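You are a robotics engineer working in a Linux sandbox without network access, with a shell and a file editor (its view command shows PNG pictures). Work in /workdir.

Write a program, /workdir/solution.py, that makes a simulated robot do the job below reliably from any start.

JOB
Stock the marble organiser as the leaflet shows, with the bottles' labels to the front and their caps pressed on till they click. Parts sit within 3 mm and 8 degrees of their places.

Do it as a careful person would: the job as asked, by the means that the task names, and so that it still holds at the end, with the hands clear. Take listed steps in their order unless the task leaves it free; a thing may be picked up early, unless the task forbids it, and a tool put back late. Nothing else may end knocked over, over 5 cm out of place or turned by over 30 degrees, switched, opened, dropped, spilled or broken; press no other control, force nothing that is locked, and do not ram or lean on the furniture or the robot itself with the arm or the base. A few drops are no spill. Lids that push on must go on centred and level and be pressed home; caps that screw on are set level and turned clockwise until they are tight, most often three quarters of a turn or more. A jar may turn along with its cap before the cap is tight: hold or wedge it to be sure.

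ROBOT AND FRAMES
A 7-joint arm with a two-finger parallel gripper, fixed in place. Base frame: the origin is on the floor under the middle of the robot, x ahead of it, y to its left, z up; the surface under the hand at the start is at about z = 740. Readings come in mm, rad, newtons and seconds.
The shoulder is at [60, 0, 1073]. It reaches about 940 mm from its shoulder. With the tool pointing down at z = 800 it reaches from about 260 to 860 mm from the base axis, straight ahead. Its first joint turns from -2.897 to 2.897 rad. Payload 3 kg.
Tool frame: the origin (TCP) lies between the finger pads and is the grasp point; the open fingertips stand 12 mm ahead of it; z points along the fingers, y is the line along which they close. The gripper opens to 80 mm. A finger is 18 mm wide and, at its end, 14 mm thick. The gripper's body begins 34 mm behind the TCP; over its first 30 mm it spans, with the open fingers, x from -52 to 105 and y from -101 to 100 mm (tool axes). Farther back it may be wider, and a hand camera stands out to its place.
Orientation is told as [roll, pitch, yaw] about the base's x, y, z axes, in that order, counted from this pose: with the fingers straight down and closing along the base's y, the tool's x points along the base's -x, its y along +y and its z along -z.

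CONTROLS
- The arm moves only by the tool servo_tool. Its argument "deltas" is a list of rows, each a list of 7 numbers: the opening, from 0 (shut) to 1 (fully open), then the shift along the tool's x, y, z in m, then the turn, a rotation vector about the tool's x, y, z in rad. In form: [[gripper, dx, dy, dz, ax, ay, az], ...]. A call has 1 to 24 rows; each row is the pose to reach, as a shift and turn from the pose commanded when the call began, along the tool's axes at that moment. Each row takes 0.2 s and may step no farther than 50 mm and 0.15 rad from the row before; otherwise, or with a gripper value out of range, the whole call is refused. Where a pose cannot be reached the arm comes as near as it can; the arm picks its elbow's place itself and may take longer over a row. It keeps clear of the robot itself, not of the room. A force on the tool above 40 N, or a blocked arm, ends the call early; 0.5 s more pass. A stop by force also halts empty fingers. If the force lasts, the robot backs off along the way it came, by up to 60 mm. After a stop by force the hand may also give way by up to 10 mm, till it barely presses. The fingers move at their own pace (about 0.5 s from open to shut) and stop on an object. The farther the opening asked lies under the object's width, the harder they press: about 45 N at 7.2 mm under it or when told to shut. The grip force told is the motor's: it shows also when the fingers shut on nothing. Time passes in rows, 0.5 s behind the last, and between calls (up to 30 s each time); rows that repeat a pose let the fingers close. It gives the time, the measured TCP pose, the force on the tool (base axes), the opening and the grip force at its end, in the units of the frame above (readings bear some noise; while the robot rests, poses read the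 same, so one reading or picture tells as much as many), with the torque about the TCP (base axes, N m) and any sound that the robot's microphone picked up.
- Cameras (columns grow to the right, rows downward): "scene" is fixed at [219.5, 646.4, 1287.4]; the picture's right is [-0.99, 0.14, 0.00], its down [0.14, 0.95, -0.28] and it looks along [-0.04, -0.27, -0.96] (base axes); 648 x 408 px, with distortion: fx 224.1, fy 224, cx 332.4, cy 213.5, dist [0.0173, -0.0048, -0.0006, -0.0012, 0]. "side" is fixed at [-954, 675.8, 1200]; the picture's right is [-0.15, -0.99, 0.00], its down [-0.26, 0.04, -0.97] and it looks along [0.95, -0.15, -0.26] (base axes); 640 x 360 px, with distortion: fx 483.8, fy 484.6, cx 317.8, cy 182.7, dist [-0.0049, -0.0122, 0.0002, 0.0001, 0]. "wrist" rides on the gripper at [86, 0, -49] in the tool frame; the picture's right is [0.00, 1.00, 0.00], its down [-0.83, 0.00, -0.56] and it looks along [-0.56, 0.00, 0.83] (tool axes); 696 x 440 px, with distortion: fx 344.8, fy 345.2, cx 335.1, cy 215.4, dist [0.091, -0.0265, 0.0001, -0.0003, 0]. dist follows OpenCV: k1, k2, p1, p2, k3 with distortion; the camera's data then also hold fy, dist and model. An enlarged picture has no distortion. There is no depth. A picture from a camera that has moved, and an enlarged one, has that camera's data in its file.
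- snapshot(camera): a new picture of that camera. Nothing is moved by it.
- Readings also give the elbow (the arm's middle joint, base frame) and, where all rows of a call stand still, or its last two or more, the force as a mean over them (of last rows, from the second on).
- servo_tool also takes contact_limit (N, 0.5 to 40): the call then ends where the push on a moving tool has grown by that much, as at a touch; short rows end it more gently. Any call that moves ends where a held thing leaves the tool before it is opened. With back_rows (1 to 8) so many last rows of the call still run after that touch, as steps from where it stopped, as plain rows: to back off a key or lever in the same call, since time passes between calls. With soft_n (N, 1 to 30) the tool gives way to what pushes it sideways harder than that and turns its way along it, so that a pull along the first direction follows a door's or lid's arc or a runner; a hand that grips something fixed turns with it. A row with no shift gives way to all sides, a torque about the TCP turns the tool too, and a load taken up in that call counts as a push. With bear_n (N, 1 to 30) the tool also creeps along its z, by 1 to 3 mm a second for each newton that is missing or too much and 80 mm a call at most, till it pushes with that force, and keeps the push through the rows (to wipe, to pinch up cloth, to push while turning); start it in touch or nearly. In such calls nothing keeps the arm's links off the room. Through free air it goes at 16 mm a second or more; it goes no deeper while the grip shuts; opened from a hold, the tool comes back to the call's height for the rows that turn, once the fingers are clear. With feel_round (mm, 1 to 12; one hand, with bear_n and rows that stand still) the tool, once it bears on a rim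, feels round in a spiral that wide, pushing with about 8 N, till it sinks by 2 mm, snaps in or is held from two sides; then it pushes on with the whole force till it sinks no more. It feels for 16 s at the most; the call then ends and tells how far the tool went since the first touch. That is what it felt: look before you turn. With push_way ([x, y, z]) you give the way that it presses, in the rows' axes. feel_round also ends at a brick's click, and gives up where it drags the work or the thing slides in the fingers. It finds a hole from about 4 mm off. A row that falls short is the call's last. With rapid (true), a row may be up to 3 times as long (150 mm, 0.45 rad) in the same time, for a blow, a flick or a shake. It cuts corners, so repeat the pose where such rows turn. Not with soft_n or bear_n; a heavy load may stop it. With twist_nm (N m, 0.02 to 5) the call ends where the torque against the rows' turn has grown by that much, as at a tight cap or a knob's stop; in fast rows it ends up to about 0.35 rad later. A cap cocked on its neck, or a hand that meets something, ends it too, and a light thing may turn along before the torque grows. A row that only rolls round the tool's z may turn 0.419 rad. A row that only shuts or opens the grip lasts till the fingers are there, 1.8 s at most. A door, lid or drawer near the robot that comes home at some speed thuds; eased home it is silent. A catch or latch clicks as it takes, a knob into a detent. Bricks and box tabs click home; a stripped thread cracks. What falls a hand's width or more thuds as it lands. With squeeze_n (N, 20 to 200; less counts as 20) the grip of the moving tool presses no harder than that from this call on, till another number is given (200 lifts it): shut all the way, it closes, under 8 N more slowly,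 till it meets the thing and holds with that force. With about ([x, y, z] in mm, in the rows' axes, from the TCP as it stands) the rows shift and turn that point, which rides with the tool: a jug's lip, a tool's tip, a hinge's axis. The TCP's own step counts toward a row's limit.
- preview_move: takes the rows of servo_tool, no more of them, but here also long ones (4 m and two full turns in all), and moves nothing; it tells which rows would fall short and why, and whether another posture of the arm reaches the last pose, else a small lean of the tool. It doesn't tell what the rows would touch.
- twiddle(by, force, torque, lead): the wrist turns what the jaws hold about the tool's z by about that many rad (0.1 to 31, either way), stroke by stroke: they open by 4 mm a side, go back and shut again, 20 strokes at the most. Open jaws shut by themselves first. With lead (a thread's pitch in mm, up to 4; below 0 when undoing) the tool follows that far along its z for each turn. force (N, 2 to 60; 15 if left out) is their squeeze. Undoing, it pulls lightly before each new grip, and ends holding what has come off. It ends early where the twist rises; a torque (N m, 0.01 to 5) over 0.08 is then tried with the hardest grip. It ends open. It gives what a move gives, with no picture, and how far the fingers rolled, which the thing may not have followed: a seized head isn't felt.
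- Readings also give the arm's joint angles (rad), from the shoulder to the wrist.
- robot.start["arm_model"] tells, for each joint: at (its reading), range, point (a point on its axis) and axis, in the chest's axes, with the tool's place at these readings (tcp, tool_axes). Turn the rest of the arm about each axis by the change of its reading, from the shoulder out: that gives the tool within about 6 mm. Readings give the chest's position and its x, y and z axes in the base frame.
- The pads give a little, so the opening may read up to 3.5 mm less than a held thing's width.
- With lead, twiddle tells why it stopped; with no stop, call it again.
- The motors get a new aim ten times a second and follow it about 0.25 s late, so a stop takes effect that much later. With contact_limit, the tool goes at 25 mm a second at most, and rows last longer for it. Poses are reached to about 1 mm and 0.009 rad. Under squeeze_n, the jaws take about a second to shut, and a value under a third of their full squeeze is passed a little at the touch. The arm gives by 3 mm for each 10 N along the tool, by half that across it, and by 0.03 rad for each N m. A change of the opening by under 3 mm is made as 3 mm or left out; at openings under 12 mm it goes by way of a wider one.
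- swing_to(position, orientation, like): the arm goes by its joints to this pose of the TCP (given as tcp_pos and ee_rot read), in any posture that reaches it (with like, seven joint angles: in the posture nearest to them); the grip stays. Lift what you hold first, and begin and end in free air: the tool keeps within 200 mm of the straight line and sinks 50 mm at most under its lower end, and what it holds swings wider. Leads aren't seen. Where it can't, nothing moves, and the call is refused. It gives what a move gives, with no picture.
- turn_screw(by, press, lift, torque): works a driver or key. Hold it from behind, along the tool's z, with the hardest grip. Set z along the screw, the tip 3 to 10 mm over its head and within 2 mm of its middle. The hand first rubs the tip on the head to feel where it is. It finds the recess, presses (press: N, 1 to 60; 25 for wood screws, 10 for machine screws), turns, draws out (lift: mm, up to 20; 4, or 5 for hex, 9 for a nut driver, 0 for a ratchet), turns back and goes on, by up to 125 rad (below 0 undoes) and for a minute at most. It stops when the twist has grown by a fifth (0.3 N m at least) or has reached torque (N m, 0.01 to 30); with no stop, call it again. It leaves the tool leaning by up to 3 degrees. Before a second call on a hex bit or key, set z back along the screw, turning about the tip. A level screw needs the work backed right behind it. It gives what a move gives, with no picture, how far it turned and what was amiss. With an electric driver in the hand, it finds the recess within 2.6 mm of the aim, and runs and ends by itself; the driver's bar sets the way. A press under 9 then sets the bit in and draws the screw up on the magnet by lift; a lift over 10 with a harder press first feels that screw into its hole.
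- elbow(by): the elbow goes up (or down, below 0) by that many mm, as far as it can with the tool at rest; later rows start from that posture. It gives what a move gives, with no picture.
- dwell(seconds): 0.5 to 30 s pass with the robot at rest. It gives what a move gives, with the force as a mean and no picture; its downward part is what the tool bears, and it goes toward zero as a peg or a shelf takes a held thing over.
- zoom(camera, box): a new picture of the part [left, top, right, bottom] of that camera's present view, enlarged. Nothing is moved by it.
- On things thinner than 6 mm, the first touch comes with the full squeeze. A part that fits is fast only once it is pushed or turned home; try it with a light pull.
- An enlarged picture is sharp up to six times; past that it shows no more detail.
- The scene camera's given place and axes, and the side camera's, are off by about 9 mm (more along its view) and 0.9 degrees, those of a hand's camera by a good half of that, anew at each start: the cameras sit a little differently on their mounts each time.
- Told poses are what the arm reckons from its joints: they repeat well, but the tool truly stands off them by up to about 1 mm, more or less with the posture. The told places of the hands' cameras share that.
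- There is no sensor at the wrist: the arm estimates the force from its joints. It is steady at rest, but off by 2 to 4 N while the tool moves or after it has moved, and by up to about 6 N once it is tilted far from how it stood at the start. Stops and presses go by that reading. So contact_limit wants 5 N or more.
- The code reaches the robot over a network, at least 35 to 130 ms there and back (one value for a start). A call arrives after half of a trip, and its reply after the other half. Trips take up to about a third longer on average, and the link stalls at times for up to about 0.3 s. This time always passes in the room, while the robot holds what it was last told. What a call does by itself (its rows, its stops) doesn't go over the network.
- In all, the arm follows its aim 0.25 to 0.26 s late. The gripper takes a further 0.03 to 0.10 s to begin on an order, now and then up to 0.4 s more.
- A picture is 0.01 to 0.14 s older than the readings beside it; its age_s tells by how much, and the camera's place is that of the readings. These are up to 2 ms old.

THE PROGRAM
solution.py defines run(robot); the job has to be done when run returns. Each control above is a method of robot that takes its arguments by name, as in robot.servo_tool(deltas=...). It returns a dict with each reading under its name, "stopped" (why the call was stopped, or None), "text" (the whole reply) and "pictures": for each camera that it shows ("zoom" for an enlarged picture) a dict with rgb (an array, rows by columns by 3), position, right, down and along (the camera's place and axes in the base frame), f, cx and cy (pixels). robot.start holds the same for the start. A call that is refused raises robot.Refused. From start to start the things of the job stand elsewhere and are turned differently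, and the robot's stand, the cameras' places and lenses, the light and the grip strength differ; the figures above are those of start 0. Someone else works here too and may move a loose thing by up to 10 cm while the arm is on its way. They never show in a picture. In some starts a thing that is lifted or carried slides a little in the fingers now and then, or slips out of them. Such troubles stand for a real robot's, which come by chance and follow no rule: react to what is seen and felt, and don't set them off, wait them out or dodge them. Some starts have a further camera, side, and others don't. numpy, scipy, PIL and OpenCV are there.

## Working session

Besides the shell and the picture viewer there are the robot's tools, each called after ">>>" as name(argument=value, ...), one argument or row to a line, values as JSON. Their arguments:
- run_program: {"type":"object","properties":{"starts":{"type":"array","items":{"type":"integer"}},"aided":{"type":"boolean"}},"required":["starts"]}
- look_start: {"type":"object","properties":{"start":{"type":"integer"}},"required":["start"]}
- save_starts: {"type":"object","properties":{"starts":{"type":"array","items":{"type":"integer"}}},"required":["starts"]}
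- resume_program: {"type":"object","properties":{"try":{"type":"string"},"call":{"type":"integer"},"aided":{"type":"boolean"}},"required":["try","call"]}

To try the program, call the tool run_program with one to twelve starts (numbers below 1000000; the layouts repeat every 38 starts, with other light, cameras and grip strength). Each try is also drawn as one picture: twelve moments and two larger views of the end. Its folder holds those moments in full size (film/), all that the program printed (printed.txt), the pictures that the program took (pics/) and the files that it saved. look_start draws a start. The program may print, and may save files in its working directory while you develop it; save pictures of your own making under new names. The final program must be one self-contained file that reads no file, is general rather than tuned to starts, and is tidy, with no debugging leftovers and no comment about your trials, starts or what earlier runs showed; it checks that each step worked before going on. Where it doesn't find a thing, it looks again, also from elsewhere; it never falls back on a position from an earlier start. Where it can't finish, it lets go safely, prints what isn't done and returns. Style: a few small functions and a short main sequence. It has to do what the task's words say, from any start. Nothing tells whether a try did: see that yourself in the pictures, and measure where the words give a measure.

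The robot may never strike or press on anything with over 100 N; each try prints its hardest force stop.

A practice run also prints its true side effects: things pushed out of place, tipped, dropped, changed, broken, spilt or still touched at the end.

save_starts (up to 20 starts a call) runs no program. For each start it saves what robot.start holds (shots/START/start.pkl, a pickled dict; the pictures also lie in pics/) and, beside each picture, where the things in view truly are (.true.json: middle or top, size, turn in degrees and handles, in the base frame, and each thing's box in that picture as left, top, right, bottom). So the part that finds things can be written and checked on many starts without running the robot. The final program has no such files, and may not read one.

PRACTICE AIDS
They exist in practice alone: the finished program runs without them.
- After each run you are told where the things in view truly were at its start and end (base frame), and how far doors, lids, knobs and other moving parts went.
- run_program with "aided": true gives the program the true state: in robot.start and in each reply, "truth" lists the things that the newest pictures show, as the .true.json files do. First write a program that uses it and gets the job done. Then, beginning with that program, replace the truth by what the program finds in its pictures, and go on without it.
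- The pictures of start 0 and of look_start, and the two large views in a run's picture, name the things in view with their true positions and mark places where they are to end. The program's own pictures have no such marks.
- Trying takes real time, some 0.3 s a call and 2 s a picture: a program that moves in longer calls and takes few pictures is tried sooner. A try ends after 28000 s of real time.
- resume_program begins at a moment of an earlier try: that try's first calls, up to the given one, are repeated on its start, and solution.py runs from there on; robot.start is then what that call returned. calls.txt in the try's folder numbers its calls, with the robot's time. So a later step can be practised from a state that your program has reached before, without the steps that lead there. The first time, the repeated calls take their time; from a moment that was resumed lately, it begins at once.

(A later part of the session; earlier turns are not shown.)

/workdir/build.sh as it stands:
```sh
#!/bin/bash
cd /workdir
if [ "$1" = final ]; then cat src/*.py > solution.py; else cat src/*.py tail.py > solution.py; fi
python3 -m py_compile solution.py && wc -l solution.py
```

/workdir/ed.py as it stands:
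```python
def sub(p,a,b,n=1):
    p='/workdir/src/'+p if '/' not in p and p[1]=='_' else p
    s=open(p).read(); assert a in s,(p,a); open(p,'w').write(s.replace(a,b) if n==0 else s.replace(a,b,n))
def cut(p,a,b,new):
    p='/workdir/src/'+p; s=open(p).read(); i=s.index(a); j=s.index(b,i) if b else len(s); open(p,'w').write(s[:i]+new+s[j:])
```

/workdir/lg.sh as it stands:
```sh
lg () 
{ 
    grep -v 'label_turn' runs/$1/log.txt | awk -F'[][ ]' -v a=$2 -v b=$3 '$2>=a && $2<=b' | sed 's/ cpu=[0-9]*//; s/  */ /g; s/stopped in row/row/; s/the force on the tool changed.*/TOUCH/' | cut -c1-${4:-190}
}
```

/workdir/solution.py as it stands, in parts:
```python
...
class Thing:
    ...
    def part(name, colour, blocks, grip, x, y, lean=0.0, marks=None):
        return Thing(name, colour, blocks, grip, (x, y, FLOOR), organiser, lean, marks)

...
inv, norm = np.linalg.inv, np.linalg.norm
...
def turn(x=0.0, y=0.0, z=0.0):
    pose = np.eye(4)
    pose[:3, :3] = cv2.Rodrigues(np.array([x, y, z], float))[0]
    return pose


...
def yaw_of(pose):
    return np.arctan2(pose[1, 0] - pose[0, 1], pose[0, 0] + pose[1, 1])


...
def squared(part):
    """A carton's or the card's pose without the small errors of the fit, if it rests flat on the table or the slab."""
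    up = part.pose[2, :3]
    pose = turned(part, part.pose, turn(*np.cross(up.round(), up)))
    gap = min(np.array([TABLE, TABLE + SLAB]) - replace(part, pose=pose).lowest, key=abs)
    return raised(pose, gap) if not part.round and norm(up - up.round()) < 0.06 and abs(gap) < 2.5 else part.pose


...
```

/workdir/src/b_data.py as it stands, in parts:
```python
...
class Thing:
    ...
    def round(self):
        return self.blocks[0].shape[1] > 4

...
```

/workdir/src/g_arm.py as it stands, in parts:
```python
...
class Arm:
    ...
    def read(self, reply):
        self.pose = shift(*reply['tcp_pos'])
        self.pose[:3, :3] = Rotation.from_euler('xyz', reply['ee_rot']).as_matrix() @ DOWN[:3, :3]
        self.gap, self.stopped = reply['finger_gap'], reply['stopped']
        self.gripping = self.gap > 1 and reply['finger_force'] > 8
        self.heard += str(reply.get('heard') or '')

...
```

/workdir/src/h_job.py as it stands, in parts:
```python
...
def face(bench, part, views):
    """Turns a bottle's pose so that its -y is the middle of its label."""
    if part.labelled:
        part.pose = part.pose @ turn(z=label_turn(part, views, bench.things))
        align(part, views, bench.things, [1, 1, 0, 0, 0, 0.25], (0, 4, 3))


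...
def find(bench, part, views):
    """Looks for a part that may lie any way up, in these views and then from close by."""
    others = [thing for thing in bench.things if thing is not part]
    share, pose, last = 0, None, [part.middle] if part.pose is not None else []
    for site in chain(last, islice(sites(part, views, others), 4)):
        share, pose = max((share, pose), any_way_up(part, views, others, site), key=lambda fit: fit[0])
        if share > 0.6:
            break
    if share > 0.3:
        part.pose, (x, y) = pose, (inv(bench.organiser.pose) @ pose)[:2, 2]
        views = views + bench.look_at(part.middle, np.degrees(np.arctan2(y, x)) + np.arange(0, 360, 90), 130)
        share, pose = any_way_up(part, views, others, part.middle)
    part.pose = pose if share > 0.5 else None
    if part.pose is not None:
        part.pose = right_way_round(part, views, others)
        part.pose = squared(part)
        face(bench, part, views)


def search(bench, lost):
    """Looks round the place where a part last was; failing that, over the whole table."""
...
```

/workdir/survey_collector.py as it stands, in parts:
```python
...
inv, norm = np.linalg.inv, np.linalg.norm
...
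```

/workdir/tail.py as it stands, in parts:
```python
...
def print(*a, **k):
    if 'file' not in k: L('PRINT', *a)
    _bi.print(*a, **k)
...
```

View /workdir/v/a.png

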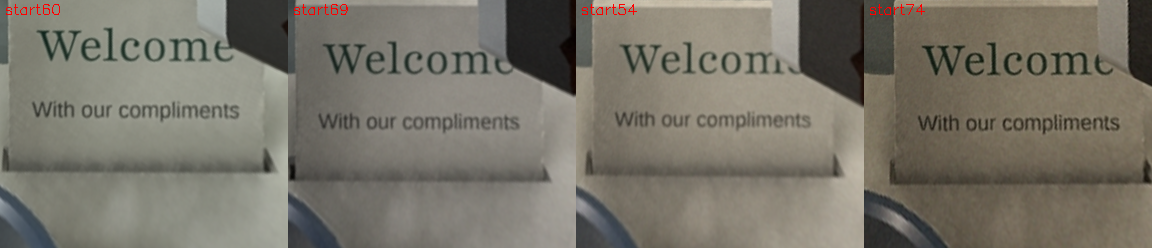

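```bash
cd /workdir && for d in runs/024_* runs/027_* runs/028_*; do echo -n "$(basename $d):$(grep -c 'HEARD.*snap' $d/log.txt)/$(grep -c 'PRESS cap' $d/log.txt) "; done; echo; grep -h HEARD runs/024_*/log.txt runs/027_*/log.txt | sed 's/.*HEARD//' | sort | uniq -c; . ./lg.sh; awk '/PRESS cap/{f=1;n=0} f{print; n++} /press ->/{if(f&&c++>=0) exit}' runs/027_start42/log.txt | cut -c1-230; python3 - <<'EOF'
import glob,re
import numpy as np
# state of parts after natural slips
for f in sorted(glob.glob('/workdir/runs/02[347]_*/log.txt')):
    L=open(f).read().split('\n'); last=None
    for i,l in enumerate(L):
        if 'left the tool' in l and 'PRINT' not in l:
            pos=np.array(re.search(r'\[\s*([-\d. ]+)\] \[',l[l.index('servo'):]).group(1).split(),float)
            nx=[x for x in L[i:i+80] if 'find ->' in x]
            m=nx and re.search(r'-> (.*) mid \[([-\d. ]+)\] tilt (\d+)',nx[0])
            if m: p=np.array(m.group(2).split(),float); print(f.split('/')[-2],m.group(1),'tcp z',pos[2],'moved',round(np.linalg.norm((p-pos)[:2])),'tilt',m.group(3))
EOF
```

```text
024_start23:4/4 024_start25:4/4 024_start27:4/4 024_start28:4/4 024_start31:4/4 024_start32:4/4 024_start33:4/4 024_start34:0/0 024_start36:4/4 024_start37:4/4 024_start38:4/4 024_start39:4/4 027_start34:4/4 027_start41:4/4 027_start42:4/4 027_start43:4/4 027_start44:4/4 027_start45:4/4 027_start46:4/4 027_start47:4/4 027_start48:4/4 027_start49:4/4 027_start50:4/4 027_start51:4/4 028_start46:4/4 028_start48:4/4 
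     92  snap
      5  thud
[130 t=238 cpu=33] PRESS cap
[131 t=240 cpu=33]     servo 1 {'squeeze_n': 20} [363.8 559.6 880.8] [ 0.2  0.1 -0.7] F [ 1.8 -0.3 -0.3] gap 0.0 3.0  
[132 t=242 cpu=33]     swing 0  [364.6 560.7 867.4] [ 0.3  0.  60.1] F [ 2.1 -0.6  0.5] gap 0.0 2.5  
[133 t=244 cpu=33]     servo 5 {'contact_limit': 7} [364.6 561.  839.5] [ 0.3 -0.1 59.9] F [2.9 0.6 1.4] gap 0.0 2.8  
[134 t=247 cpu=33]     servo 12 {'contact_limit': 25} [366.1 563.3 832.8] [ 0.1 -0.3 59.9] F [ 2.3 -1.   4.3] gap 0.0 2.6 STOP stopped in row 10: the force on the tool changed by as much as was asked; the commanded pose now lies o
[135 t=248 cpu=33]     servo 4  [365.6 562.8 866.2] [ 0.  -0.3 60. ] F [ 1.3  0.2 -3.2] gap 0.0 2.4  
[135 t=248 cpu=33]   press -> True
024_start25 sewing kit tcp z 887.7 moved 56 tilt 91
024_start31 conditioner bottle tcp z 842.1 moved 6 tilt 0
024_start31 bath salts jar tcp z 840.0 moved 53 tilt 90
024_start31 bamboo lid tcp z 842.5 moved 37 tilt 1
024_start33 conditioner bottle tcp z 841.8 moved 47 tilt 90
024_start36 bath salts jar tcp z 826.0 moved 3 tilt 0
027_start34 dental kit tcp z 891.8 moved 28 tilt 0
027_start41 conditioner bottle tcp z 833.3 moved 8 tilt 18
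027_start41 cap tcp z 862.3 moved 64 tilt 179
027_start41 glass tcp z 850.4 moved 1 tilt 0
027_start41 dental kit tcp z 836.2 moved 31 tilt 90
027_start41 bamboo lid tcp z 910.0 moved 0 tilt 1
027_start45 bath gel bottle tcp z 885.1 moved 107 tilt 90
027_start49 lotion bottle tcp z 841.9 moved 51 tilt 90
027_start49 cap tcp z 817.4 moved 75 tilt 178
027_start49 dental kit tcp z 819.2 moved 60 tilt 0
```

```bash
cd /workdir && grep -n "155\|passed its limit" runs/021_start1/log.txt | grep STOP | cut -c1-330; n=$(grep "passed its limit" runs/021_start1/log.txt | head -1 | sed 's/^\[\([0-9]*\).*/\1/'); . ./lg.sh; lg 021_start1 $((n-6)) $((n+3)) 230; grep -h "passed its limit" runs/*/log.txt | sed 's/.*\(servo [0-9]* {[^}]*}\|servo [0-9]* \|swing\).*limit at \([0-9]*\) N.*/\1 \2/' | sort | uniq -c
```

```text
3601:[2256 t=5039 cpu=1133]     servo 1 {'squeeze_n': 20} [274.2 686.9 773.8] [ -0.5   0.4 159.7] F [ 0.1  0.  -2. ] gap 13.7 18.6 STOP stopped in row 1: the force on the tool passed its limit at 155 N (the readings are from after the stop); the commanded pose is now the measured one 
3827:[2393 t=5287 cpu=1155]     servo 12 {'contact_limit': 6} [517.  308.1 797.9] [  0.    0.2 -44.7] F [ 1.  -1.1  0.1] gap 2.4 19.4 STOP stopped in row 12: the force on the tool changed by as much as was asked; the commanded pose now lies on the row's line, as far along as the tool got 
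[2250 t=5023] snapshot wrist
[2250 t=5023] any_way_up -> comb n=8 s=0.77 mid [275.1 685.9 759.8] tilt 179 low -1 TRUE off [ 0.1 -0.1 -0.2] tilt 0
[2250 t=5023] find -> comb mid [275.1 685.9 759.5] tilt 1 low -1 TRUE off [ 0.1 -0.1 -0.5] tilt 0
[2250 t=5023] choose -> staged=False grasp [ 0. 0. 34.] rpy[0. 0. 0.] open 30 target [-76. -25.5 7.8] rv[ 0. -6.3 179.9]
[2250 t=5023] TAKE comb
[2251 t=5030] servo 1 {'squeeze_n': 20} [275. 721.1 889.6] [ 0.1 0. -90.1] F [ 0.7 -1.5 -1.8] gap 29.8 0.0 
[2252 t=5034] swing 0 [274.8 685.6 833.8] [ -0.7 0.4 160.1] F [-0.5 -0.9 -1.1] gap 29.8 0.1 
[2253 t=5034] snapshot wrist
[2253 t=5034] align#178 comb n=1 s=0.86 d=[-0.2 0.6 -0. ] rv[-0. -0. -0.4] -> [275.1 686.7 739.5] rv[ -0.5 -0.9 159.7]
[2254 t=5037] servo 13 {'contact_limit': 7} [274.2 686.9 773.5] [ -0.7 0.4 159.7] F [ 0.4 -0.5 -2.2] gap 29.8 0.1 
[2255 t=5037] snapshot wrist
[2255 t=5037] align#179 comb n=2 s=0.73 d=[ 0. -0.4 0. ] rv[-0. 0. 0.4] -> [275.1 686.3 739.6] rv[ -0.5 -0.9 160.1]
[2256 t=5039] servo 1 {'squeeze_n': 20} [274.2 686.9 773.8] [ -0.5 0.4 159.7] F [ 0.1 0. -2. ] gap 13.7 18.6 STOP row 1: the force on the tool passed its limit at 155 N (the readings are from after the stop); the commanded pose is
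[2257 t=5040] servo 5 [274.5 686.5 834.4] [ -0.6 0.4 159.7] F [ 1.8 -0.3 -2.9] gap 13.7 18.7 
[2257 t=5040] SET_IN comb
[2258 t=5041] servo 3 [274.2 686.4 885.1] [ -0.5 0.4 159.7] F [ 0.4 -0.3 -3.1] gap 13.7 18.6 
[2259 t=5045] servo 15 [370.9 408.4 885. ] [ -4.1 0.1 135.1] F [ 1. 0.8 -3. ] gap 13.7 19.0 
      1 servo 1 {'squeeze_n': 20} 155
      1 servo 1 {'squeeze_n': 20} 40
```

```bash
cd /workdir && cp solution.py v/final_031.py && python3 - <<'EOF'
from ed import *
sub('h_job.py', """    others = [thing for thing in bench.things if thing is not part]
    share, pose, last = 0, None, [part.middle] if part.pose is not None else []
""", """    others, before = [thing for thing in bench.things if thing is not part], part.pose
    share, pose, last = 0, None, [part.middle] if before is not None else []
""")
sub('h_job.py', """        part.pose = squared(part)
        face(bench, part, views)
""", """        part.pose = squared(part)
        if part.name == 'card' and before is not None and abs(yaw_of(inv(before) @ part.pose)) > np.pi / 2:
            part.pose = part.pose @ turn(z=np.pi)    # of its two like faces, the same one stays the front
        face(bench, part, views)
""")
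EOF
./build.sh final; diff v/final_031.py solution.py; awk 'length>120' solution.py | wc -l
```

```text
1474 solution.py
1223,1224c1223,1224
<     others = [thing for thing in bench.things if thing is not part]
<     share, pose, last = 0, None, [part.middle] if part.pose is not None else []
---
>     others, before = [thing for thing in bench.things if thing is not part], part.pose
>     share, pose, last = 0, None, [part.middle] if before is not None else []
1236a1237,1238
>         if part.name == 'card' and before is not None and abs(yaw_of(inv(before) @ part.pose)) > np.pi / 2:
>             part.pose = part.pose @ turn(z=np.pi)    # of its two like faces, the same one stays the front
0
```

>>> run_program(
  starts=[76,77,78,79,80,81,82,83,84,85,86,87],
)

```text
start 76: the program ran to its end; ended at 807 s after 488 calls; force stops 0; side effects: none; picture: runs/032_start76/film.png
truly, at the start (base frame, mm): small shampoo bottle middle [126.0, 600.0, 774.0], turned 4.0 degrees; small conditioner bottle middle [279.0, 635.0, 774.0], turned 46.0 degrees; small bath gel bottle middle [-3.0, 734.0, 774.0], turned -69.0 degrees; small lotion bottle middle [188.0, 574.0, 774.0], turned 47.0 degrees; dental kit carton middle [322.0, 770.0, 757.0], turned 124.0 degrees; comb carton middle [155.0, 757.0, 760.0], turned 173.0 degrees; shower cap carton middle [589.0, 159.0, 766.0], turned 153.0 degrees; sewing kit carton middle [472.0, 97.0, 762.0], turned -146.0 degrees; smoked glass middle [688.0, 339.0, 779.0], turned 2.0 degrees; smoked glass middle [468.0, 232.0, 779.0], turned 44.0 degrees; cotton pad jar middle [393.0, 120.0, 762.0], turned 134.0 degrees; bamboo lid middle [760.0, 253.0, 752.0], turned -92.0 degrees; bath salts jar middle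 [650.0, 22.0, 767.0], turned 122.0 degrees; cork stopper middle [564.0, 447.0, 750.0], turned -139.0 degrees; welcome card middle [633.0, 103.0, 772.0], turned 45.0 degrees; black bottle cap middle [-8.0, 625.0, 748.0], turned -57.0 degrees
truly, at the end (base frame, mm): small shampoo bottle middle [291.0, 560.0, 780.0], turned -45.0 degrees; small conditioner bottle middle [326.0, 526.0, 780.0], turned -46.0 degrees; small bath gel bottle middle [359.0, 493.0, 780.0], turned -44.0 degrees; small lotion bottle middle [393.0, 459.0, 780.0], turned -46.0 degrees; dental kit carton middle [298.0, 475.0, 763.0], turned 135.0 degrees; comb carton middle [268.0, 445.0, 766.0], turned -45.0 degrees; shower cap carton middle [204.0, 447.0, 772.0], turned -45.0 degrees; sewing kit carton middle [264.0, 387.0, 768.0], turned -45.0 degrees; smoked glass middle [429.0, 412.0, 785.0], turned 62.0 degrees; smoked glass middle [479.0, 364.0, 785.0], turned -1.0 degrees; cotton pad jar middle [338.0, 333.0, 768.0], turned 149.0 degrees; bamboo lid middle [338.0, 333.0, 795.0], turned -62.0 degrees; bath salts jar middle [389.0, 276.0, 773.0], turned 122.0 degrees; cork stopper middle [389.0, 276.0, 802.0], turned -169.0 degrees; welcome card middle [412.0, 344.0, 774.0], turned -45.0 degrees; black bottle cap middle [326.0, 526.0, 812.0], turned -144.0 degrees
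The organiser is stocked.

start 77: the program ran to its end; ended at 980 s after 567 calls; force stops 0; side effects: none; picture: runs/032_start77/film.png
truly, at the start (base frame, mm): small shampoo bottle middle [199.0, 529.0, 774.0], turned 157.0 degrees; small conditioner bottle middle [366.0, 624.0, 774.0], turned -99.0 degrees; small bath gel bottle middle [132.0, 700.0, 774.0], turned 148.0 degrees; small lotion bottle middle [186.0, 593.0, 774.0], turned 21.0 degrees; dental kit carton middle [218.0, 366.0, 757.0], turned -37.0 degrees; comb carton middle [325.0, 734.0, 760.0], turned 61.0 degrees; shower cap carton middle [786.0, 344.0, 766.0], turned -114.0 degrees; sewing kit carton middle [849.0, 112.0, 762.0], turned 179.0 degrees; smoked glass middle [621.0, 470.0, 779.0], turned -65.0 degrees; smoked glass middle [706.0, 384.0, 779.0], turned 87.0 degrees; cotton pad jar middle [551.0, 96.0, 762.0], turned -70.0 degrees; bamboo lid middle [735.0, -62.0, 752.0], turned -138.0 degrees; bath salts jar middle [639.0, 147.0, 767.0], turned 156.0 degrees; cork stopper middle [367.0, 196.0, 750.0], turned 94.0 degrees; welcome card middle [739.0, 67.0, 772.0], turned 45.0 degrees; black bottle cap middle [51.0, 582.0, 748.0], turned -30.0 degrees
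truly, at the end (base frame, mm): small shampoo bottle middle [398.0, 524.0, 780.0], turned -46.0 degrees; small conditioner bottle middle [432.0, 492.0, 780.0], turned -45.0 degrees; small bath gel bottle middle [466.0, 458.0, 780.0], turned -46.0 degrees; small lotion bottle middle [499.0, 423.0, 780.0], turned -46.0 degrees; dental kit carton middle [403.0, 441.0, 763.0], turned -45.0 degrees; comb carton middle [373.0, 410.0, 766.0], turned 135.0 degrees; shower cap carton middle [309.0, 412.0, 772.0], turned -45.0 degrees; sewing kit carton middle [369.0, 352.0, 768.0], turned -45.0 degrees; smoked glass middle [536.0, 377.0, 785.0], turned -20.0 degrees; smoked glass middle [586.0, 329.0, 785.0], turned 35.0 degrees; cotton pad jar middle [444.0, 297.0, 768.0], turned -55.0 degrees; bamboo lid middle [444.0, 298.0, 795.0], turned -93.0 degrees; bath salts jar middle [494.0, 240.0, 773.0], turned 141.0 degrees; cork stopper middle [495.0, 241.0, 802.0], turned 94.0 degrees; welcome card middle [517.0, 308.0, 774.0], turned -45.0 degrees; black bottle cap middle [432.0, 492.0, 812.0], turned -1.0 degrees
glass: stopped while lifting (stopped in row 4: the held thing left the tool; the commanded pose is now the measured one)
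shower cap: stopped on the way (stopped in row 3: the held thing left the tool; the commanded pose is now the measured one)
The organiser is stocked.

start 78: the program ran to its end; ended at 838 s after 502 calls; force stops 0; side effects: none; picture: runs/032_start78/film.png
truly, at the start (base frame, mm): small shampoo bottle middle [505.0, 225.0, 774.0], turned -76.0 degrees; small conditioner bottle middle [481.0, 157.0, 774.0], turned 148.0 degrees; small bath gel bottle middle [413.0, 329.0, 774.0], turned -100.0 degrees; small lotion bottle middle [413.0, 258.0, 774.0], turned -52.0 degrees; dental kit carton middle [716.0, 212.0, 757.0], turned -119.0 degrees; comb carton middle [595.0, 261.0, 760.0], turned 89.0 degrees; shower cap carton middle [635.0, -361.0, 766.0], turned 8.0 degrees; sewing kit carton middle [400.0, -327.0, 762.0], turned -115.0 degrees; smoked glass middle [595.0, -279.0, 779.0], turned -101.0 degrees; smoked glass middle [601.0, -486.0, 779.0], turned 61.0 degrees; cotton pad jar middle [370.0, -432.0, 762.0], turned 57.0 degrees; bamboo lid middle [516.0, -320.0, 752.0], turned 100.0 degrees; bath salts jar middle [456.0, -525.0, 767.0], turned 176.0 degrees; cork stopper middle [321.0, -205.0, 750.0], turned 151.0 degrees; welcome card middle [470.0, -475.0, 772.0], turned 0.0 degrees; black bottle cap middle [477.0, 388.0, 748.0], turned -62.0 degrees
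truly, at the end (base frame, mm): small shampoo bottle middle [553.0, 90.0, 780.0], turned -90.0 degrees; small conditioner bottle middle [553.0, 43.0, 780.0], turned -89.0 degrees; small bath gel bottle middle [552.0, -6.0, 780.0], turned -89.0 degrees; small lotion bottle middle [553.0, -54.0, 780.0], turned -89.0 degrees; dental kit carton middle [497.0, 26.0, 763.0], turned -90.0 degrees; comb carton middle [454.0, 27.0, 766.0], turned 90.0 degrees; shower cap carton middle [410.0, 72.0, 772.0], turned 90.0 degrees; sewing kit carton middle [410.0, -13.0, 768.0], turned -90.0 degrees; smoked glass middle [546.0, -181.0, 785.0], turned -131.0 degrees; smoked glass middle [545.0, -111.0, 785.0], turned 46.0 degrees; cotton pad jar middle [425.0, -104.0, 768.0], turned 103.0 degrees; bamboo lid middle [426.0, -105.0, 795.0], turned 130.0 degrees; bath salts jar middle [421.0, -180.0, 773.0], turned -79.0 degrees; cork stopper middle [422.0, -180.0, 802.0], turned 166.0 degrees; welcome card middle [483.0, -148.0, 774.0], turned -90.0 degrees; black bottle cap middle [552.0, -6.0, 812.0], turned -106.0 degrees
The organiser is stocked.

start 79: the program ran to its end; ended at 781 s after 485 calls; force stops 0; side effects: none; picture: runs/032_start79/film.png
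truly, at the start (base frame, mm): small shampoo bottle middle [290.0, 493.0, 774.0], turned 3.0 degrees; small conditioner bottle middle [371.0, 489.0, 774.0], turned -160.0 degrees; small bath gel bottle middle [126.0, 556.0, 774.0], turned 22.0 degrees; small lotion bottle middle [272.0, 551.0, 774.0], turned 17.0 degrees; dental kit carton middle [352.0, 622.0, 757.0], turned -47.0 degrees; comb carton middle [457.0, 639.0, 760.0], turned -63.0 degrees; shower cap carton middle [322.0, 275.0, 766.0], turned 136.0 degrees; sewing kit carton middle [578.0, 20.0, 762.0], turned -146.0 degrees; smoked glass middle [659.0, 63.0, 779.0], turned -173.0 degrees; smoked glass middle [761.0, 87.0, 779.0], turned -110.0 degrees; cotton pad jar middle [501.0, 58.0, 762.0], turned 59.0 degrees; bamboo lid middle [924.0, -33.0, 752.0], turned -161.0 degrees; bath salts jar middle [695.0, 389.0, 767.0], turned 17.0 degrees; cork stopper middle [793.0, 179.0, 750.0], turned -108.0 degrees; welcome card middle [810.0, -4.0, 772.0], turned 45.0 degrees; black bottle cap middle [224.0, 616.0, 748.0], turned -44.0 degrees
truly, at the end (base frame, mm): small shampoo bottle middle [468.0, 455.0, 780.0], turned -45.0 degrees; small conditioner bottle middle [503.0, 420.0, 780.0], turned -44.0 degrees; small bath gel bottle middle [536.0, 386.0, 780.0], turned -45.0 degrees; small lotion bottle middle [571.0, 352.0, 780.0], turned -45.0 degrees; dental kit carton middle [475.0, 369.0, 763.0], turned 135.0 degrees; comb carton middle [444.0, 340.0, 766.0], turned 135.0 degrees; shower cap carton middle [381.0, 341.0, 772.0], turned 135.0 degrees; sewing kit carton middle [440.0, 281.0, 768.0], turned 135.0 degrees; smoked glass middle [606.0, 307.0, 785.0], turned 172.0 degrees; smoked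 glass middle [656.0, 258.0, 785.0], turned -124.0 degrees; cotton pad jar middle [515.0, 225.0, 768.0], turned 89.0 degrees; bamboo lid middle [515.0, 225.0, 795.0], turned 79.0 degrees; bath salts jar middle [566.0, 170.0, 773.0], turned 3.0 degrees; cork stopper middle [567.0, 171.0, 802.0], turned -108.0 degrees; welcome card middle [589.0, 237.0, 774.0], turned -45.0 degrees; black bottle cap middle [536.0, 386.0, 812.0], turned -74.0 degrees
The organiser is stocked.

start 80: the program ran to its end; ended at 975 s after 572 calls; force stops 0; side effects: none; picture: runs/032_start80/film.png
truly, at the start (base frame, mm): small shampoo bottle middle [178.0, 425.0, 774.0], turned 0.0 degrees; small conditioner bottle middle [277.0, 623.0, 774.0], turned -109.0 degrees; small bath gel bottle middle [47.0, 682.0, 774.0], turned -35.0 degrees; small lotion bottle middle [92.0, 632.0, 774.0], turned -14.0 degrees; dental kit carton middle [172.0, 651.0, 757.0], turned 131.0 degrees; comb carton middle [358.0, 820.0, 760.0], turned -120.0 degrees; shower cap carton middle [735.0, 364.0, 766.0], turned 151.0 degrees; sewing kit carton middle [598.0, 212.0, 762.0], turned 26.0 degrees; smoked glass middle [485.0, 178.0, 779.0], turned 139.0 degrees; smoked glass middle [822.0, 313.0, 779.0], turned 148.0 degrees; cotton pad jar middle [595.0, 437.0, 762.0], turned -44.0 degrees; bamboo lid middle [746.0, 191.0, 752.0], turned -155.0 degrees; bath salts jar middle [657.0, 320.0, 767.0], turned -145.0 degrees; cork stopper middle [614.0, 115.0, 750.0], turned 82.0 degrees; welcome card middle [704.0, 103.0, 772.0], turned 45.0 degrees; black bottle cap middle [0.0, 588.0, 748.0], turned -23.0 degrees
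truly, at the end (base frame, mm): small shampoo bottle middle [362.0, 561.0, 780.0], turned -46.0 degrees; small conditioner bottle middle [395.0, 526.0, 780.0], turned -46.0 degrees; small bath gel bottle middle [431.0, 493.0, 780.0], turned -46.0 degrees; small lotion bottle middle [463.0, 458.0, 780.0], turned -46.0 degrees; dental kit carton middle [368.0, 475.0, 763.0], turned 135.0 degrees; comb carton middle [338.0, 445.0, 766.0], turned -45.0 degrees; shower cap carton middle [274.0, 448.0, 772.0], turned -45.0 degrees; sewing kit carton middle [333.0, 388.0, 768.0], turned 135.0 degrees; smoked glass middle [550.0, 364.0, 785.0], turned 94.0 degrees; smoked glass middle [501.0, 412.0, 785.0], turned -137.0 degrees; cotton pad jar middle [409.0, 332.0, 768.0], turned 166.0 degrees; bamboo lid middle [409.0, 332.0, 795.0], turned -125.0 degrees; bath salts jar middle [460.0, 276.0, 773.0], turned -175.0 degrees; cork stopper middle [460.0, 276.0, 802.0], turned 88.0 degrees; welcome card middle [482.0, 343.0, 774.0], turned -45.0 degrees; black bottle cap middle [431.0, 493.0, 812.0], turned -54.0 degrees
sewing kit: stopped while lifting (stopped in row 5: the held thing left the tool; the commanded pose is now the measured one)
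sewing kit: things have moved
sewing kit: stopped on the way (stopped in row 1: the held thing left the tool; the commanded pose is now the measured one)
The organiser is stocked.

start 81: the program ran to its end; ended at 808 s after 495 calls; force stops 0; side effects: none; picture: runs/032_start81/film.png
truly, at the start (base frame, mm): small shampoo bottle middle [226.0, 566.0, 774.0], turned -10.0 degrees; small conditioner bottle middle [322.0, 578.0, 774.0], turned -126.0 degrees; small bath gel bottle middle [124.0, 714.0, 774.0], turned -35.0 degrees; small lotion bottle middle [143.0, 600.0, 774.0], turned 11.0 degrees; dental kit carton middle [251.0, 694.0, 757.0], turned 146.0 degrees; comb carton middle [396.0, 740.0, 760.0], turned 89.0 degrees; shower cap carton middle [523.0, 134.0, 766.0], turned 155.0 degrees; sewing kit carton middle [667.0, 383.0, 762.0], turned -147.0 degrees; smoked glass middle [750.0, 276.0, 779.0], turned -31.0 degrees; smoked glass middle [890.0, 245.0, 779.0], turned -126.0 degrees; cotton pad jar middle [702.0, 134.0, 762.0], turned -46.0 degrees; bamboo lid middle [614.0, 63.0, 752.0], turned -62.0 degrees; bath salts jar middle [665.0, -6.0, 767.0], turned 75.0 degrees; cork stopper middle [570.0, 189.0, 750.0], turned -49.0 degrees; welcome card middle [739.0, 67.0, 772.0], turned 45.0 degrees; black bottle cap middle [83.0, 505.0, 748.0], turned -78.0 degrees
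truly, at the end (base frame, mm): small shampoo bottle middle [398.0, 524.0, 780.0], turned -46.0 degrees; small conditioner bottle middle [432.0, 491.0, 780.0], turned -45.0 degrees; small bath gel bottle middle [465.0, 458.0, 780.0], turned -46.0 degrees; small lotion bottle middle [499.0, 423.0, 780.0], turned -45.0 degrees; dental kit carton middle [403.0, 440.0, 763.0], turned 135.0 degrees; comb carton middle [374.0, 410.0, 766.0], turned 135.0 degrees; shower cap carton middle [310.0, 411.0, 772.0], turned -45.0 degrees; sewing kit carton middle [370.0, 352.0, 768.0], turned 135.0 degrees; smoked glass middle [585.0, 328.0, 785.0], turned -61.0 degrees; smoked glass middle [537.0, 378.0, 785.0], turned -51.0 degrees; cotton pad jar middle [444.0, 297.0, 768.0], turned -1.0 degrees; bamboo lid middle [444.0, 296.0, 795.0], turned -32.0 degrees; bath salts jar middle [496.0, 240.0, 773.0], turned 75.0 degrees; cork stopper middle [496.0, 240.0, 802.0], turned -124.0 degrees; welcome card middle [518.0, 308.0, 774.0], turned -45.0 degrees; black bottle cap middle [465.0, 458.0, 812.0], turned -80.0 degrees
The organiser is stocked.

start 82: the program ran to its end; ended at 831 s after 497 calls; force stops 0; side effects: none; picture: runs/032_start82/film.png
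truly, at the start (base frame, mm): small shampoo bottle middle [139.0, 581.0, 774.0], turned -7.0 degrees; small conditioner bottle middle [191.0, 635.0, 774.0], turned -94.0 degrees; small bath gel bottle middle [188.0, 727.0, 774.0], turned -36.0 degrees; small lotion bottle middle [101.0, 625.0, 774.0], turned -8.0 degrees; dental kit carton middle [83.0, 753.0, 757.0], turned -39.0 degrees; comb carton middle [277.0, 639.0, 760.0], turned -130.0 degrees; shower cap carton middle [710.0, 298.0, 766.0], turned -155.0 degrees; sewing kit carton middle [640.0, 331.0, 762.0], turned 110.0 degrees; smoked glass middle [521.0, 547.0, 779.0], turned -87.0 degrees; smoked glass middle [684.0, 404.0, 779.0], turned -132.0 degrees; cotton pad jar middle [502.0, 252.0, 762.0], turned 21.0 degrees; bamboo lid middle [594.0, 208.0, 752.0], turned 51.0 degrees; bath salts jar middle [783.0, 97.0, 767.0], turned -3.0 degrees; cork stopper middle [592.0, 485.0, 750.0], turned 49.0 degrees; welcome card middle [668.0, 138.0, 772.0], turned 45.0 degrees; black bottle cap middle [64.0, 693.0, 748.0], turned -39.0 degrees
truly, at the end (base frame, mm): small shampoo bottle middle [327.0, 596.0, 780.0], turned -44.0 degrees; small conditioner bottle middle [360.0, 562.0, 780.0], turned -45.0 degrees; small bath gel bottle middle [395.0, 528.0, 780.0], turned -45.0 degrees; small lotion bottle middle [429.0, 494.0, 780.0], turned -45.0 degrees; dental kit carton middle [332.0, 511.0, 763.0], turned -45.0 degrees; comb carton middle [303.0, 480.0, 766.0], turned 135.0 degrees; shower cap carton middle [239.0, 482.0, 772.0], turned -45.0 degrees; sewing kit carton middle [298.0, 423.0, 768.0], turned 135.0 degrees; smoked glass middle [515.0, 399.0, 785.0], turned -147.0 degrees; smoked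 glass middle [465.0, 448.0, 785.0], turned -72.0 degrees; cotton pad jar middle [373.0, 367.0, 768.0], turned 66.0 degrees; bamboo lid middle [372.0, 367.0, 795.0], turned 81.0 degrees; bath salts jar middle [424.0, 311.0, 773.0], turned -18.0 degrees; cork stopper middle [424.0, 311.0, 802.0], turned 19.0 degrees; welcome card middle [447.0, 379.0, 774.0], turned -45.0 degrees; black bottle cap middle [360.0, 562.0, 812.0], turned -24.0 degrees
The organiser is stocked.

start 83: the program ran to its end; ended at 880 s after 531 calls; force stops 0; side effects: none; picture: runs/032_start83/film.png
truly, at the start (base frame, mm): small shampoo bottle middle [366.0, -94.0, 774.0], turned -125.0 degrees; small conditioner bottle middle [557.0, -186.0, 774.0], turned 162.0 degrees; small bath gel bottle middle [612.0, 15.0, 774.0], turned 175.0 degrees; small lotion bottle middle [575.0, -129.0, 774.0], turned -53.0 degrees; dental kit carton middle [788.0, -283.0, 757.0], turned 56.0 degrees; comb carton middle [665.0, -202.0, 760.0], turned -161.0 degrees; shower cap carton middle [18.0, -436.0, 766.0], turned -90.0 degrees; sewing kit carton middle [12.0, -761.0, 762.0], turned -120.0 degrees; smoked glass middle [135.0, -742.0, 779.0], turned 49.0 degrees; smoked glass middle [187.0, -558.0, 779.0], turned 21.0 degrees; cotton pad jar middle [62.0, -532.0, 762.0], turned -143.0 degrees; bamboo lid middle [-51.0, -660.0, 752.0], turned -126.0 degrees; bath salts jar middle [280.0, -821.0, 767.0], turned 91.0 degrees; cork stopper middle [343.0, -574.0, 750.0], turned 95.0 degrees; welcome card middle [32.0, -633.0, 772.0], turned -45.0 degrees; black bottle cap middle [478.0, 44.0, 748.0], turned -139.0 degrees
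truly, at the end (base frame, mm): small shampoo bottle middle [490.0, -291.0, 780.0], turned -135.0 degrees; small conditioner bottle middle [456.0, -325.0, 780.0], turned -135.0 degrees; small bath gel bottle middle [421.0, -360.0, 780.0], turned -134.0 degrees; small lotion bottle middle [387.0, -394.0, 780.0], turned -135.0 degrees; dental kit carton middle [405.0, -298.0, 763.0], turned -135.0 degrees; comb carton middle [375.0, -268.0, 766.0], turned -135.0 degrees; shower cap carton middle [376.0, -204.0, 772.0], turned 45.0 degrees; sewing kit carton middle [317.0, -264.0, 768.0], turned -135.0 degrees; smoked glass middle [293.0, -479.0, 785.0], turned 34.0 degrees; smoked glass middle [343.0, -430.0, 785.0], turned -9.0 degrees; cotton pad jar middle [262.0, -338.0, 768.0], turned -113.0 degrees; bamboo lid middle [262.0, -338.0, 795.0], turned -81.0 degrees; bath salts jar middle [205.0, -389.0, 773.0], turned 173.0 degrees; cork stopper middle [206.0, -389.0, 802.0], turned 63.0 degrees; welcome card middle [273.0, -412.0, 774.0], turned -135.0 degrees; black bottle cap middle [421.0, -360.0, 812.0], turned -138.0 degrees
The organiser is stocked.

start 84: the program ran to its end; ended at 804 s after 495 calls; force stops 0; side effects: none; picture: runs/032_start84/film.png
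truly, at the start (base frame, mm): small shampoo bottle middle [264.0, 686.0, 774.0], turned 2.0 degrees; small conditioner bottle middle [239.0, 581.0, 774.0], turned -113.0 degrees; small bath gel bottle middle [206.0, 626.0, 774.0], turned -60.0 degrees; small lotion bottle middle [322.0, 656.0, 774.0], turned 15.0 degrees; dental kit carton middle [424.0, 664.0, 757.0], turned -40.0 degrees; comb carton middle [282.0, 846.0, 760.0], turned -121.0 degrees; shower cap carton middle [414.0, 263.0, 766.0], turned 55.0 degrees; sewing kit carton middle [775.0, 311.0, 762.0], turned -93.0 degrees; smoked glass middle [582.0, 531.0, 779.0], turned -38.0 degrees; smoked glass middle [636.0, 319.0, 779.0], turned -166.0 degrees; cotton pad jar middle [581.0, 198.0, 762.0], turned 159.0 degrees; bamboo lid middle [617.0, 109.0, 752.0], turned 109.0 degrees; bath salts jar middle [914.0, 241.0, 767.0], turned 6.0 degrees; cork stopper middle [686.0, 429.0, 750.0], turned 103.0 degrees; welcome card middle [739.0, 138.0, 772.0], turned 45.0 degrees; black bottle cap middle [151.0, 714.0, 748.0], turned -15.0 degrees
truly, at the end (base frame, mm): small shampoo bottle middle [398.0, 596.0, 780.0], turned -44.0 degrees; small conditioner bottle middle [432.0, 562.0, 780.0], turned -45.0 degrees; small bath gel bottle middle [465.0, 528.0, 780.0], turned -44.0 degrees; small lotion bottle middle [499.0, 494.0, 780.0], turned -44.0 degrees; dental kit carton middle [403.0, 511.0, 763.0], turned -45.0 degrees; comb carton middle [374.0, 480.0, 766.0], turned -45.0 degrees; shower cap carton middle [310.0, 482.0, 772.0], turned 135.0 degrees; sewing kit carton middle [369.0, 423.0, 768.0], turned -45.0 degrees; smoked glass middle [536.0, 447.0, 785.0], turned 7.0 degrees; smoked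 glass middle [586.0, 399.0, 785.0], turned 150.0 degrees; cotton pad jar middle [444.0, 368.0, 768.0], turned 174.0 degrees; bamboo lid middle [445.0, 368.0, 795.0], turned 139.0 degrees; bath salts jar middle [496.0, 311.0, 773.0], turned 81.0 degrees; cork stopper middle [496.0, 312.0, 802.0], turned 68.0 degrees; welcome card middle [518.0, 379.0, 774.0], turned -45.0 degrees; black bottle cap middle [465.0, 528.0, 812.0], turned -89.0 degrees
The organiser is stocked.

start 85: the program ran to its end; ended at 907 s after 530 calls; force stops 0; side effects: none; picture: runs/032_start85/film.png
truly, at the start (base frame, mm): small shampoo bottle middle [458.0, -167.0, 774.0], turned -86.0 degrees; small conditioner bottle middle [388.0, -195.0, 774.0], turned 150.0 degrees; small bath gel bottle middle [571.0, -213.0, 774.0], turned -138.0 degrees; small lotion bottle middle [467.0, -272.0, 774.0], turned -141.0 degrees; dental kit carton middle [318.0, -126.0, 757.0], turned -132.0 degrees; comb carton middle [709.0, -304.0, 760.0], turned -54.0 degrees; shower cap carton middle [188.0, -238.0, 766.0], turned 91.0 degrees; sewing kit carton middle [86.0, -674.0, 762.0], turned -127.0 degrees; smoked glass middle [-16.0, -820.0, 779.0], turned 163.0 degrees; smoked glass middle [-129.0, -705.0, 779.0], turned -63.0 degrees; cotton pad jar middle [285.0, -650.0, 762.0], turned 59.0 degrees; bamboo lid middle [34.0, -573.0, 752.0], turned 151.0 degrees; bath salts jar middle [173.0, -623.0, 767.0], turned 78.0 degrees; cork stopper middle [315.0, -745.0, 750.0], turned 152.0 degrees; welcome card middle [-39.0, -704.0, 772.0], turned -45.0 degrees; black bottle cap middle [567.0, -62.0, 748.0], turned -123.0 degrees
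truly, at the end (base frame, mm): small shampoo bottle middle [419.0, -362.0, 780.0], turned -135.0 degrees; small conditioner bottle middle [385.0, -397.0, 780.0], turned -135.0 degrees; small bath gel bottle middle [351.0, -430.0, 780.0], turned -136.0 degrees; small lotion bottle middle [317.0, -465.0, 780.0], turned -135.0 degrees; dental kit carton middle [334.0, -368.0, 763.0], turned 45.0 degrees; comb carton middle [305.0, -337.0, 766.0], turned -135.0 degrees; shower cap carton middle [306.0, -275.0, 772.0], turned 45.0 degrees; sewing kit carton middle [246.0, -334.0, 768.0], turned -135.0 degrees; smoked glass middle [271.0, -501.0, 785.0], turned 148.0 degrees; smoked glass middle [222.0, -550.0, 785.0], turned -63.0 degrees; cotton pad jar middle [192.0, -408.0, 768.0], turned -1.0 degrees; bamboo lid middle [192.0, -408.0, 795.0], turned 165.0 degrees; bath salts jar middle [135.0, -459.0, 773.0], turned -112.0 degrees; cork stopper middle [136.0, -459.0, 802.0], turned 94.0 degrees; welcome card middle [202.0, -483.0, 774.0], turned -135.0 degrees; black bottle cap middle [317.0, -465.0, 812.0], turned 176.0 degrees
The organiser is stocked.

start 86: the program ran to its end; ended at 833 s after 514 calls; force stops 0; side effects: none; picture: runs/032_start86/film.png
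truly, at the start (base frame, mm): small shampoo bottle middle [416.0, 236.0, 774.0], turned -59.0 degrees; small conditioner bottle middle [434.0, 121.0, 774.0], turned -112.0 degrees; small bath gel bottle middle [459.0, 316.0, 774.0], turned -133.0 degrees; small lotion bottle middle [472.0, 202.0, 774.0], turned -46.0 degrees; dental kit carton middle [538.0, 264.0, 757.0], turned -88.0 degrees; comb carton middle [637.0, 121.0, 760.0], turned -84.0 degrees; shower cap carton middle [540.0, -592.0, 766.0], turned -110.0 degrees; sewing kit carton middle [379.0, -582.0, 762.0], turned -104.0 degrees; smoked glass middle [639.0, -233.0, 779.0], turned 12.0 degrees; smoked glass middle [780.0, -296.0, 779.0], turned -16.0 degrees; cotton pad jar middle [688.0, -392.0, 762.0], turned 93.0 degrees; bamboo lid middle [540.0, -352.0, 752.0], turned 125.0 degrees; bath salts jar middle [418.0, -389.0, 767.0], turned 103.0 degrees; cork stopper middle [326.0, -490.0, 750.0], turned -150.0 degrees; welcome card middle [470.0, -525.0, 772.0], turned 0.0 degrees; black bottle cap middle [393.0, 339.0, 748.0], turned -79.0 degrees
truly, at the end (base frame, mm): small shampoo bottle middle [552.0, 40.0, 780.0], turned -90.0 degrees; small conditioner bottle middle [552.0, -8.0, 780.0], turned -88.0 degrees; small bath gel bottle middle [553.0, -55.0, 780.0], turned -90.0 degrees; small lotion bottle middle [552.0, -104.0, 780.0], turned -91.0 degrees; dental kit carton middle [497.0, -25.0, 763.0], turned 90.0 degrees; comb carton middle [454.0, -24.0, 766.0], turned 90.0 degrees; shower cap carton middle [410.0, 22.0, 772.0], turned 90.0 degrees; sewing kit carton middle [411.0, -62.0, 768.0], turned -90.0 degrees; smoked glass middle [546.0, -162.0, 785.0], turned -33.0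 degrees; smoked glass middle [545.0, -232.0, 785.0], turned -106.0 degrees; cotton pad jar middle [424.0, -154.0, 768.0], turned 94.0 degrees; bamboo lid middle [424.0, -155.0, 795.0], turned 140.0 degrees; bath salts jar middle [420.0, -230.0, 773.0], turned -168.0 degrees; cork stopper middle [420.0, -231.0, 802.0], turned -120.0 degrees; welcome card middle [485.0, -197.0, 774.0], turned -90.0 degrees; black bottle cap middle [552.0, -104.0, 812.0], turned -125.0 degrees
The organiser is stocked.

start 87: the program ran to its end; ended at 917 s after 549 calls; force stops 0; side effects: none; picture: runs/032_start87/film.png
truly, at the start (base frame, mm): small shampoo bottle middle [361.0, 569.0, 774.0], turned -50.0 degrees; small conditioner bottle middle [399.0, 511.0, 774.0], turned -137.0 degrees; small bath gel bottle middle [498.0, 622.0, 774.0], turned -85.0 degrees; small lotion bottle middle [426.0, 697.0, 774.0], turned -33.0 degrees; dental kit carton middle [608.0, 439.0, 757.0], turned 95.0 degrees; comb carton middle [603.0, 691.0, 760.0], turned -52.0 degrees; shower cap carton middle [584.0, 171.0, 766.0], turned 158.0 degrees; sewing kit carton middle [524.0, -71.0, 762.0], turned 24.0 degrees; smoked glass middle [501.0, 40.0, 779.0], turned 108.0 degrees; smoked glass middle [590.0, 251.0, 779.0], turned 158.0 degrees; cotton pad jar middle [273.0, 118.0, 762.0], turned 41.0 degrees; bamboo lid middle [302.0, -48.0, 752.0], turned 67.0 degrees; bath salts jar middle [724.0, -64.0, 767.0], turned -161.0 degrees; cork stopper middle [656.0, -85.0, 750.0], turned -173.0 degrees; welcome card middle [420.0, -125.0, 772.0], turned 0.0 degrees; black bottle cap middle [438.0, 770.0, 748.0], turned -117.0 degrees
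truly, at the end (base frame, mm): small shampoo bottle middle [502.0, 440.0, 780.0], turned -90.0 degrees; small conditioner bottle middle [502.0, 391.0, 780.0], turned -91.0 degrees; small bath gel bottle middle [502.0, 344.0, 780.0], turned -90.0 degrees; small lotion bottle middle [501.0, 296.0, 780.0], turned -91.0 degrees; dental kit carton middle [446.0, 376.0, 763.0], turned 90.0 degrees; comb carton middle [404.0, 376.0, 766.0], turned -90.0 degrees; shower cap carton middle [360.0, 423.0, 772.0], turned -90.0 degrees; sewing kit carton middle [360.0, 338.0, 768.0], turned 90.0 degrees; smoked glass middle [496.0, 238.0, 785.0], turned 153.0 degrees; smoked glass middle [496.0, 168.0, 785.0], turned -172.0 degrees; cotton pad jar middle [375.0, 246.0, 768.0], turned 116.0 degrees; bamboo lid middle [375.0, 247.0, 795.0], turned 127.0 degrees; bath salts jar middle [370.0, 170.0, 773.0], turned -116.0 degrees; cork stopper middle [370.0, 170.0, 802.0], turned -128.0 degrees; welcome card middle [434.0, 202.0, 774.0], turned -90.0 degrees; black bottle cap middle [501.0, 296.0, 812.0], turned -178.0 degrees
cap: things have moved
The organiser is stocked.
```

```bash
cd /workdir && cat > t52.py <<'EOF'
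import numpy as np,glob,cv2
E={76:(-45,"291 560 326 526 359 493 393 459 298 475 268 445 204 447 264 387 429 412 479 364 338 333 338 333 389 276 389 276 412 344"),
77:(-45,"398 524 432 492 466 458 499 423 403 441 373 410 309 412 369 352 536 377 586 329 444 297 444 298 494 240 495 241 517 308"),
78:(-90,"553 90 553 43 552 -6 553 -54 497 26 454 27 410 72 410 -13 545 -111 546 -181 425 -104 426 -105 421 -180 422 -180 483 -148"),
79:(-45,"468 455 503 420 536 386 571 352 475 369 444 340 381 341 440 281 606 307 656 258 515 225 515 225 566 170 567 171 589 237"),
80:(-45,"362 561 395 526 431 493 463 458 368 475 338 445 274 448 333 388 501 412 550 364 409 332 409 332 460 276 460 276 482 343"),
81:(-45,"398 524 432 491 465 458 499 423 403 440 374 410 310 411 370 352 537 378 585 328 444 297 444 296 496 240 496 240 518 308"),
82:(-45,"327 596 360 562 395 528 429 494 332 511 303 480 239 482 298 423 465 448 515 399 373 367 372 367 424 311 424 311 447 379"),
83:(-135,"490 -291 456 -325 421 -360 387 -394 405 -298 375 -268 376 -204 317 -264 343 -430 293 -479 262 -338 262 -338 205 -389 206 -389 273 -412"),
84:(-45,"398 596 432 562 465 528 499 494 403 511 374 480 310 482 369 423 536 447 586 399 444 368 445 368 496 311 496 312 518 379"),
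85:(-135,"419 -362 385 -397 351 -430 317 -465 334 -368 305 -337 306 -275 246 -334 271 -501 222 -550 192 -408 192 -408 135 -459 136 -459 202 -483"),
86:(-90,"552 40 552 -8 553 -55 552 -104 497 -25 454 -24 410 22 411 -62 546 -162 545 -232 424 -154 424 -155 420 -230 420 -231 485 -197"),
87:(-90,"502 440 502 391 502 344 501 296 446 376 404 376 360 423 360 338 496 238 496 168 375 246 375 247 370 170 370 170 434 202")}
Q=np.array([(-140,72),(-92,72),(-44,72),(4,72),(-76,16),(-76,-26),(-122,-70),(-38,-70),(62,66),(132,66),(54,-56),(54,-56),(130,-60),(130,-60),(98,4)])
ims=[]
for s,(yaw,t) in E.items():
    p=np.array(t.split(),float).reshape(-1,2); a=np.radians(yaw); d=p-Q@np.array([[np.cos(a),np.sin(a)],[-np.sin(a),np.cos(a)]])
    print(s,'organiser',np.median(d,0).round(1),'largest offset',np.linalg.norm(d-np.median(d,0),axis=1).max().round(1))
    fs=sorted(glob.glob(f'runs/032_start{s}/pics/*_wrist.png'),key=lambda f:int(f.split('/')[-1].split('_')[0]))
    im=cv2.imread(fs[-2])[10:370,110:570][::-1,::-1].copy() if 0 else cv2.imread(fs[-2])[0:340,90:590].copy()
    cv2.putText(im,str(s),(4,20),0,.7,(0,0,255),2); ims.append(im)
cv2.imwrite('v/a.png',np.vstack([np.hstack(ims[k:k+3]) for k in range(0,12,3)]))
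EOF
python3 t52.py; cmp solution.py runs/032_start87/solution.py && echo same; grep -n -i "open(\|pickle\|truth\|debug\|trial run\|start [0-9]" solution.py
```

```text
76 organiser [339.5 410.4] largest offset 1.6
77 organiser [445.4 374.9] largest offset 1.3
78 organiser [481. -50.] largest offset 2.2
79 organiser [516.4 304. ] largest offset 1.7
80 organiser [410.1 410. ] largest offset 1.4
81 organiser [445.9 374.6] largest offset 1.5
82 organiser [374.5 445.5] largest offset 1.3
83 organiser [ 339.7 -339.5] largest offset 1.1
84 organiser [445.9 445.8] largest offset 1.7
85 organiser [ 269.  -410.2] largest offset 1.5
86 organiser [ 480. -100.] largest offset 1.4
87 organiser [430. 300.] largest offset 1.4
same
```

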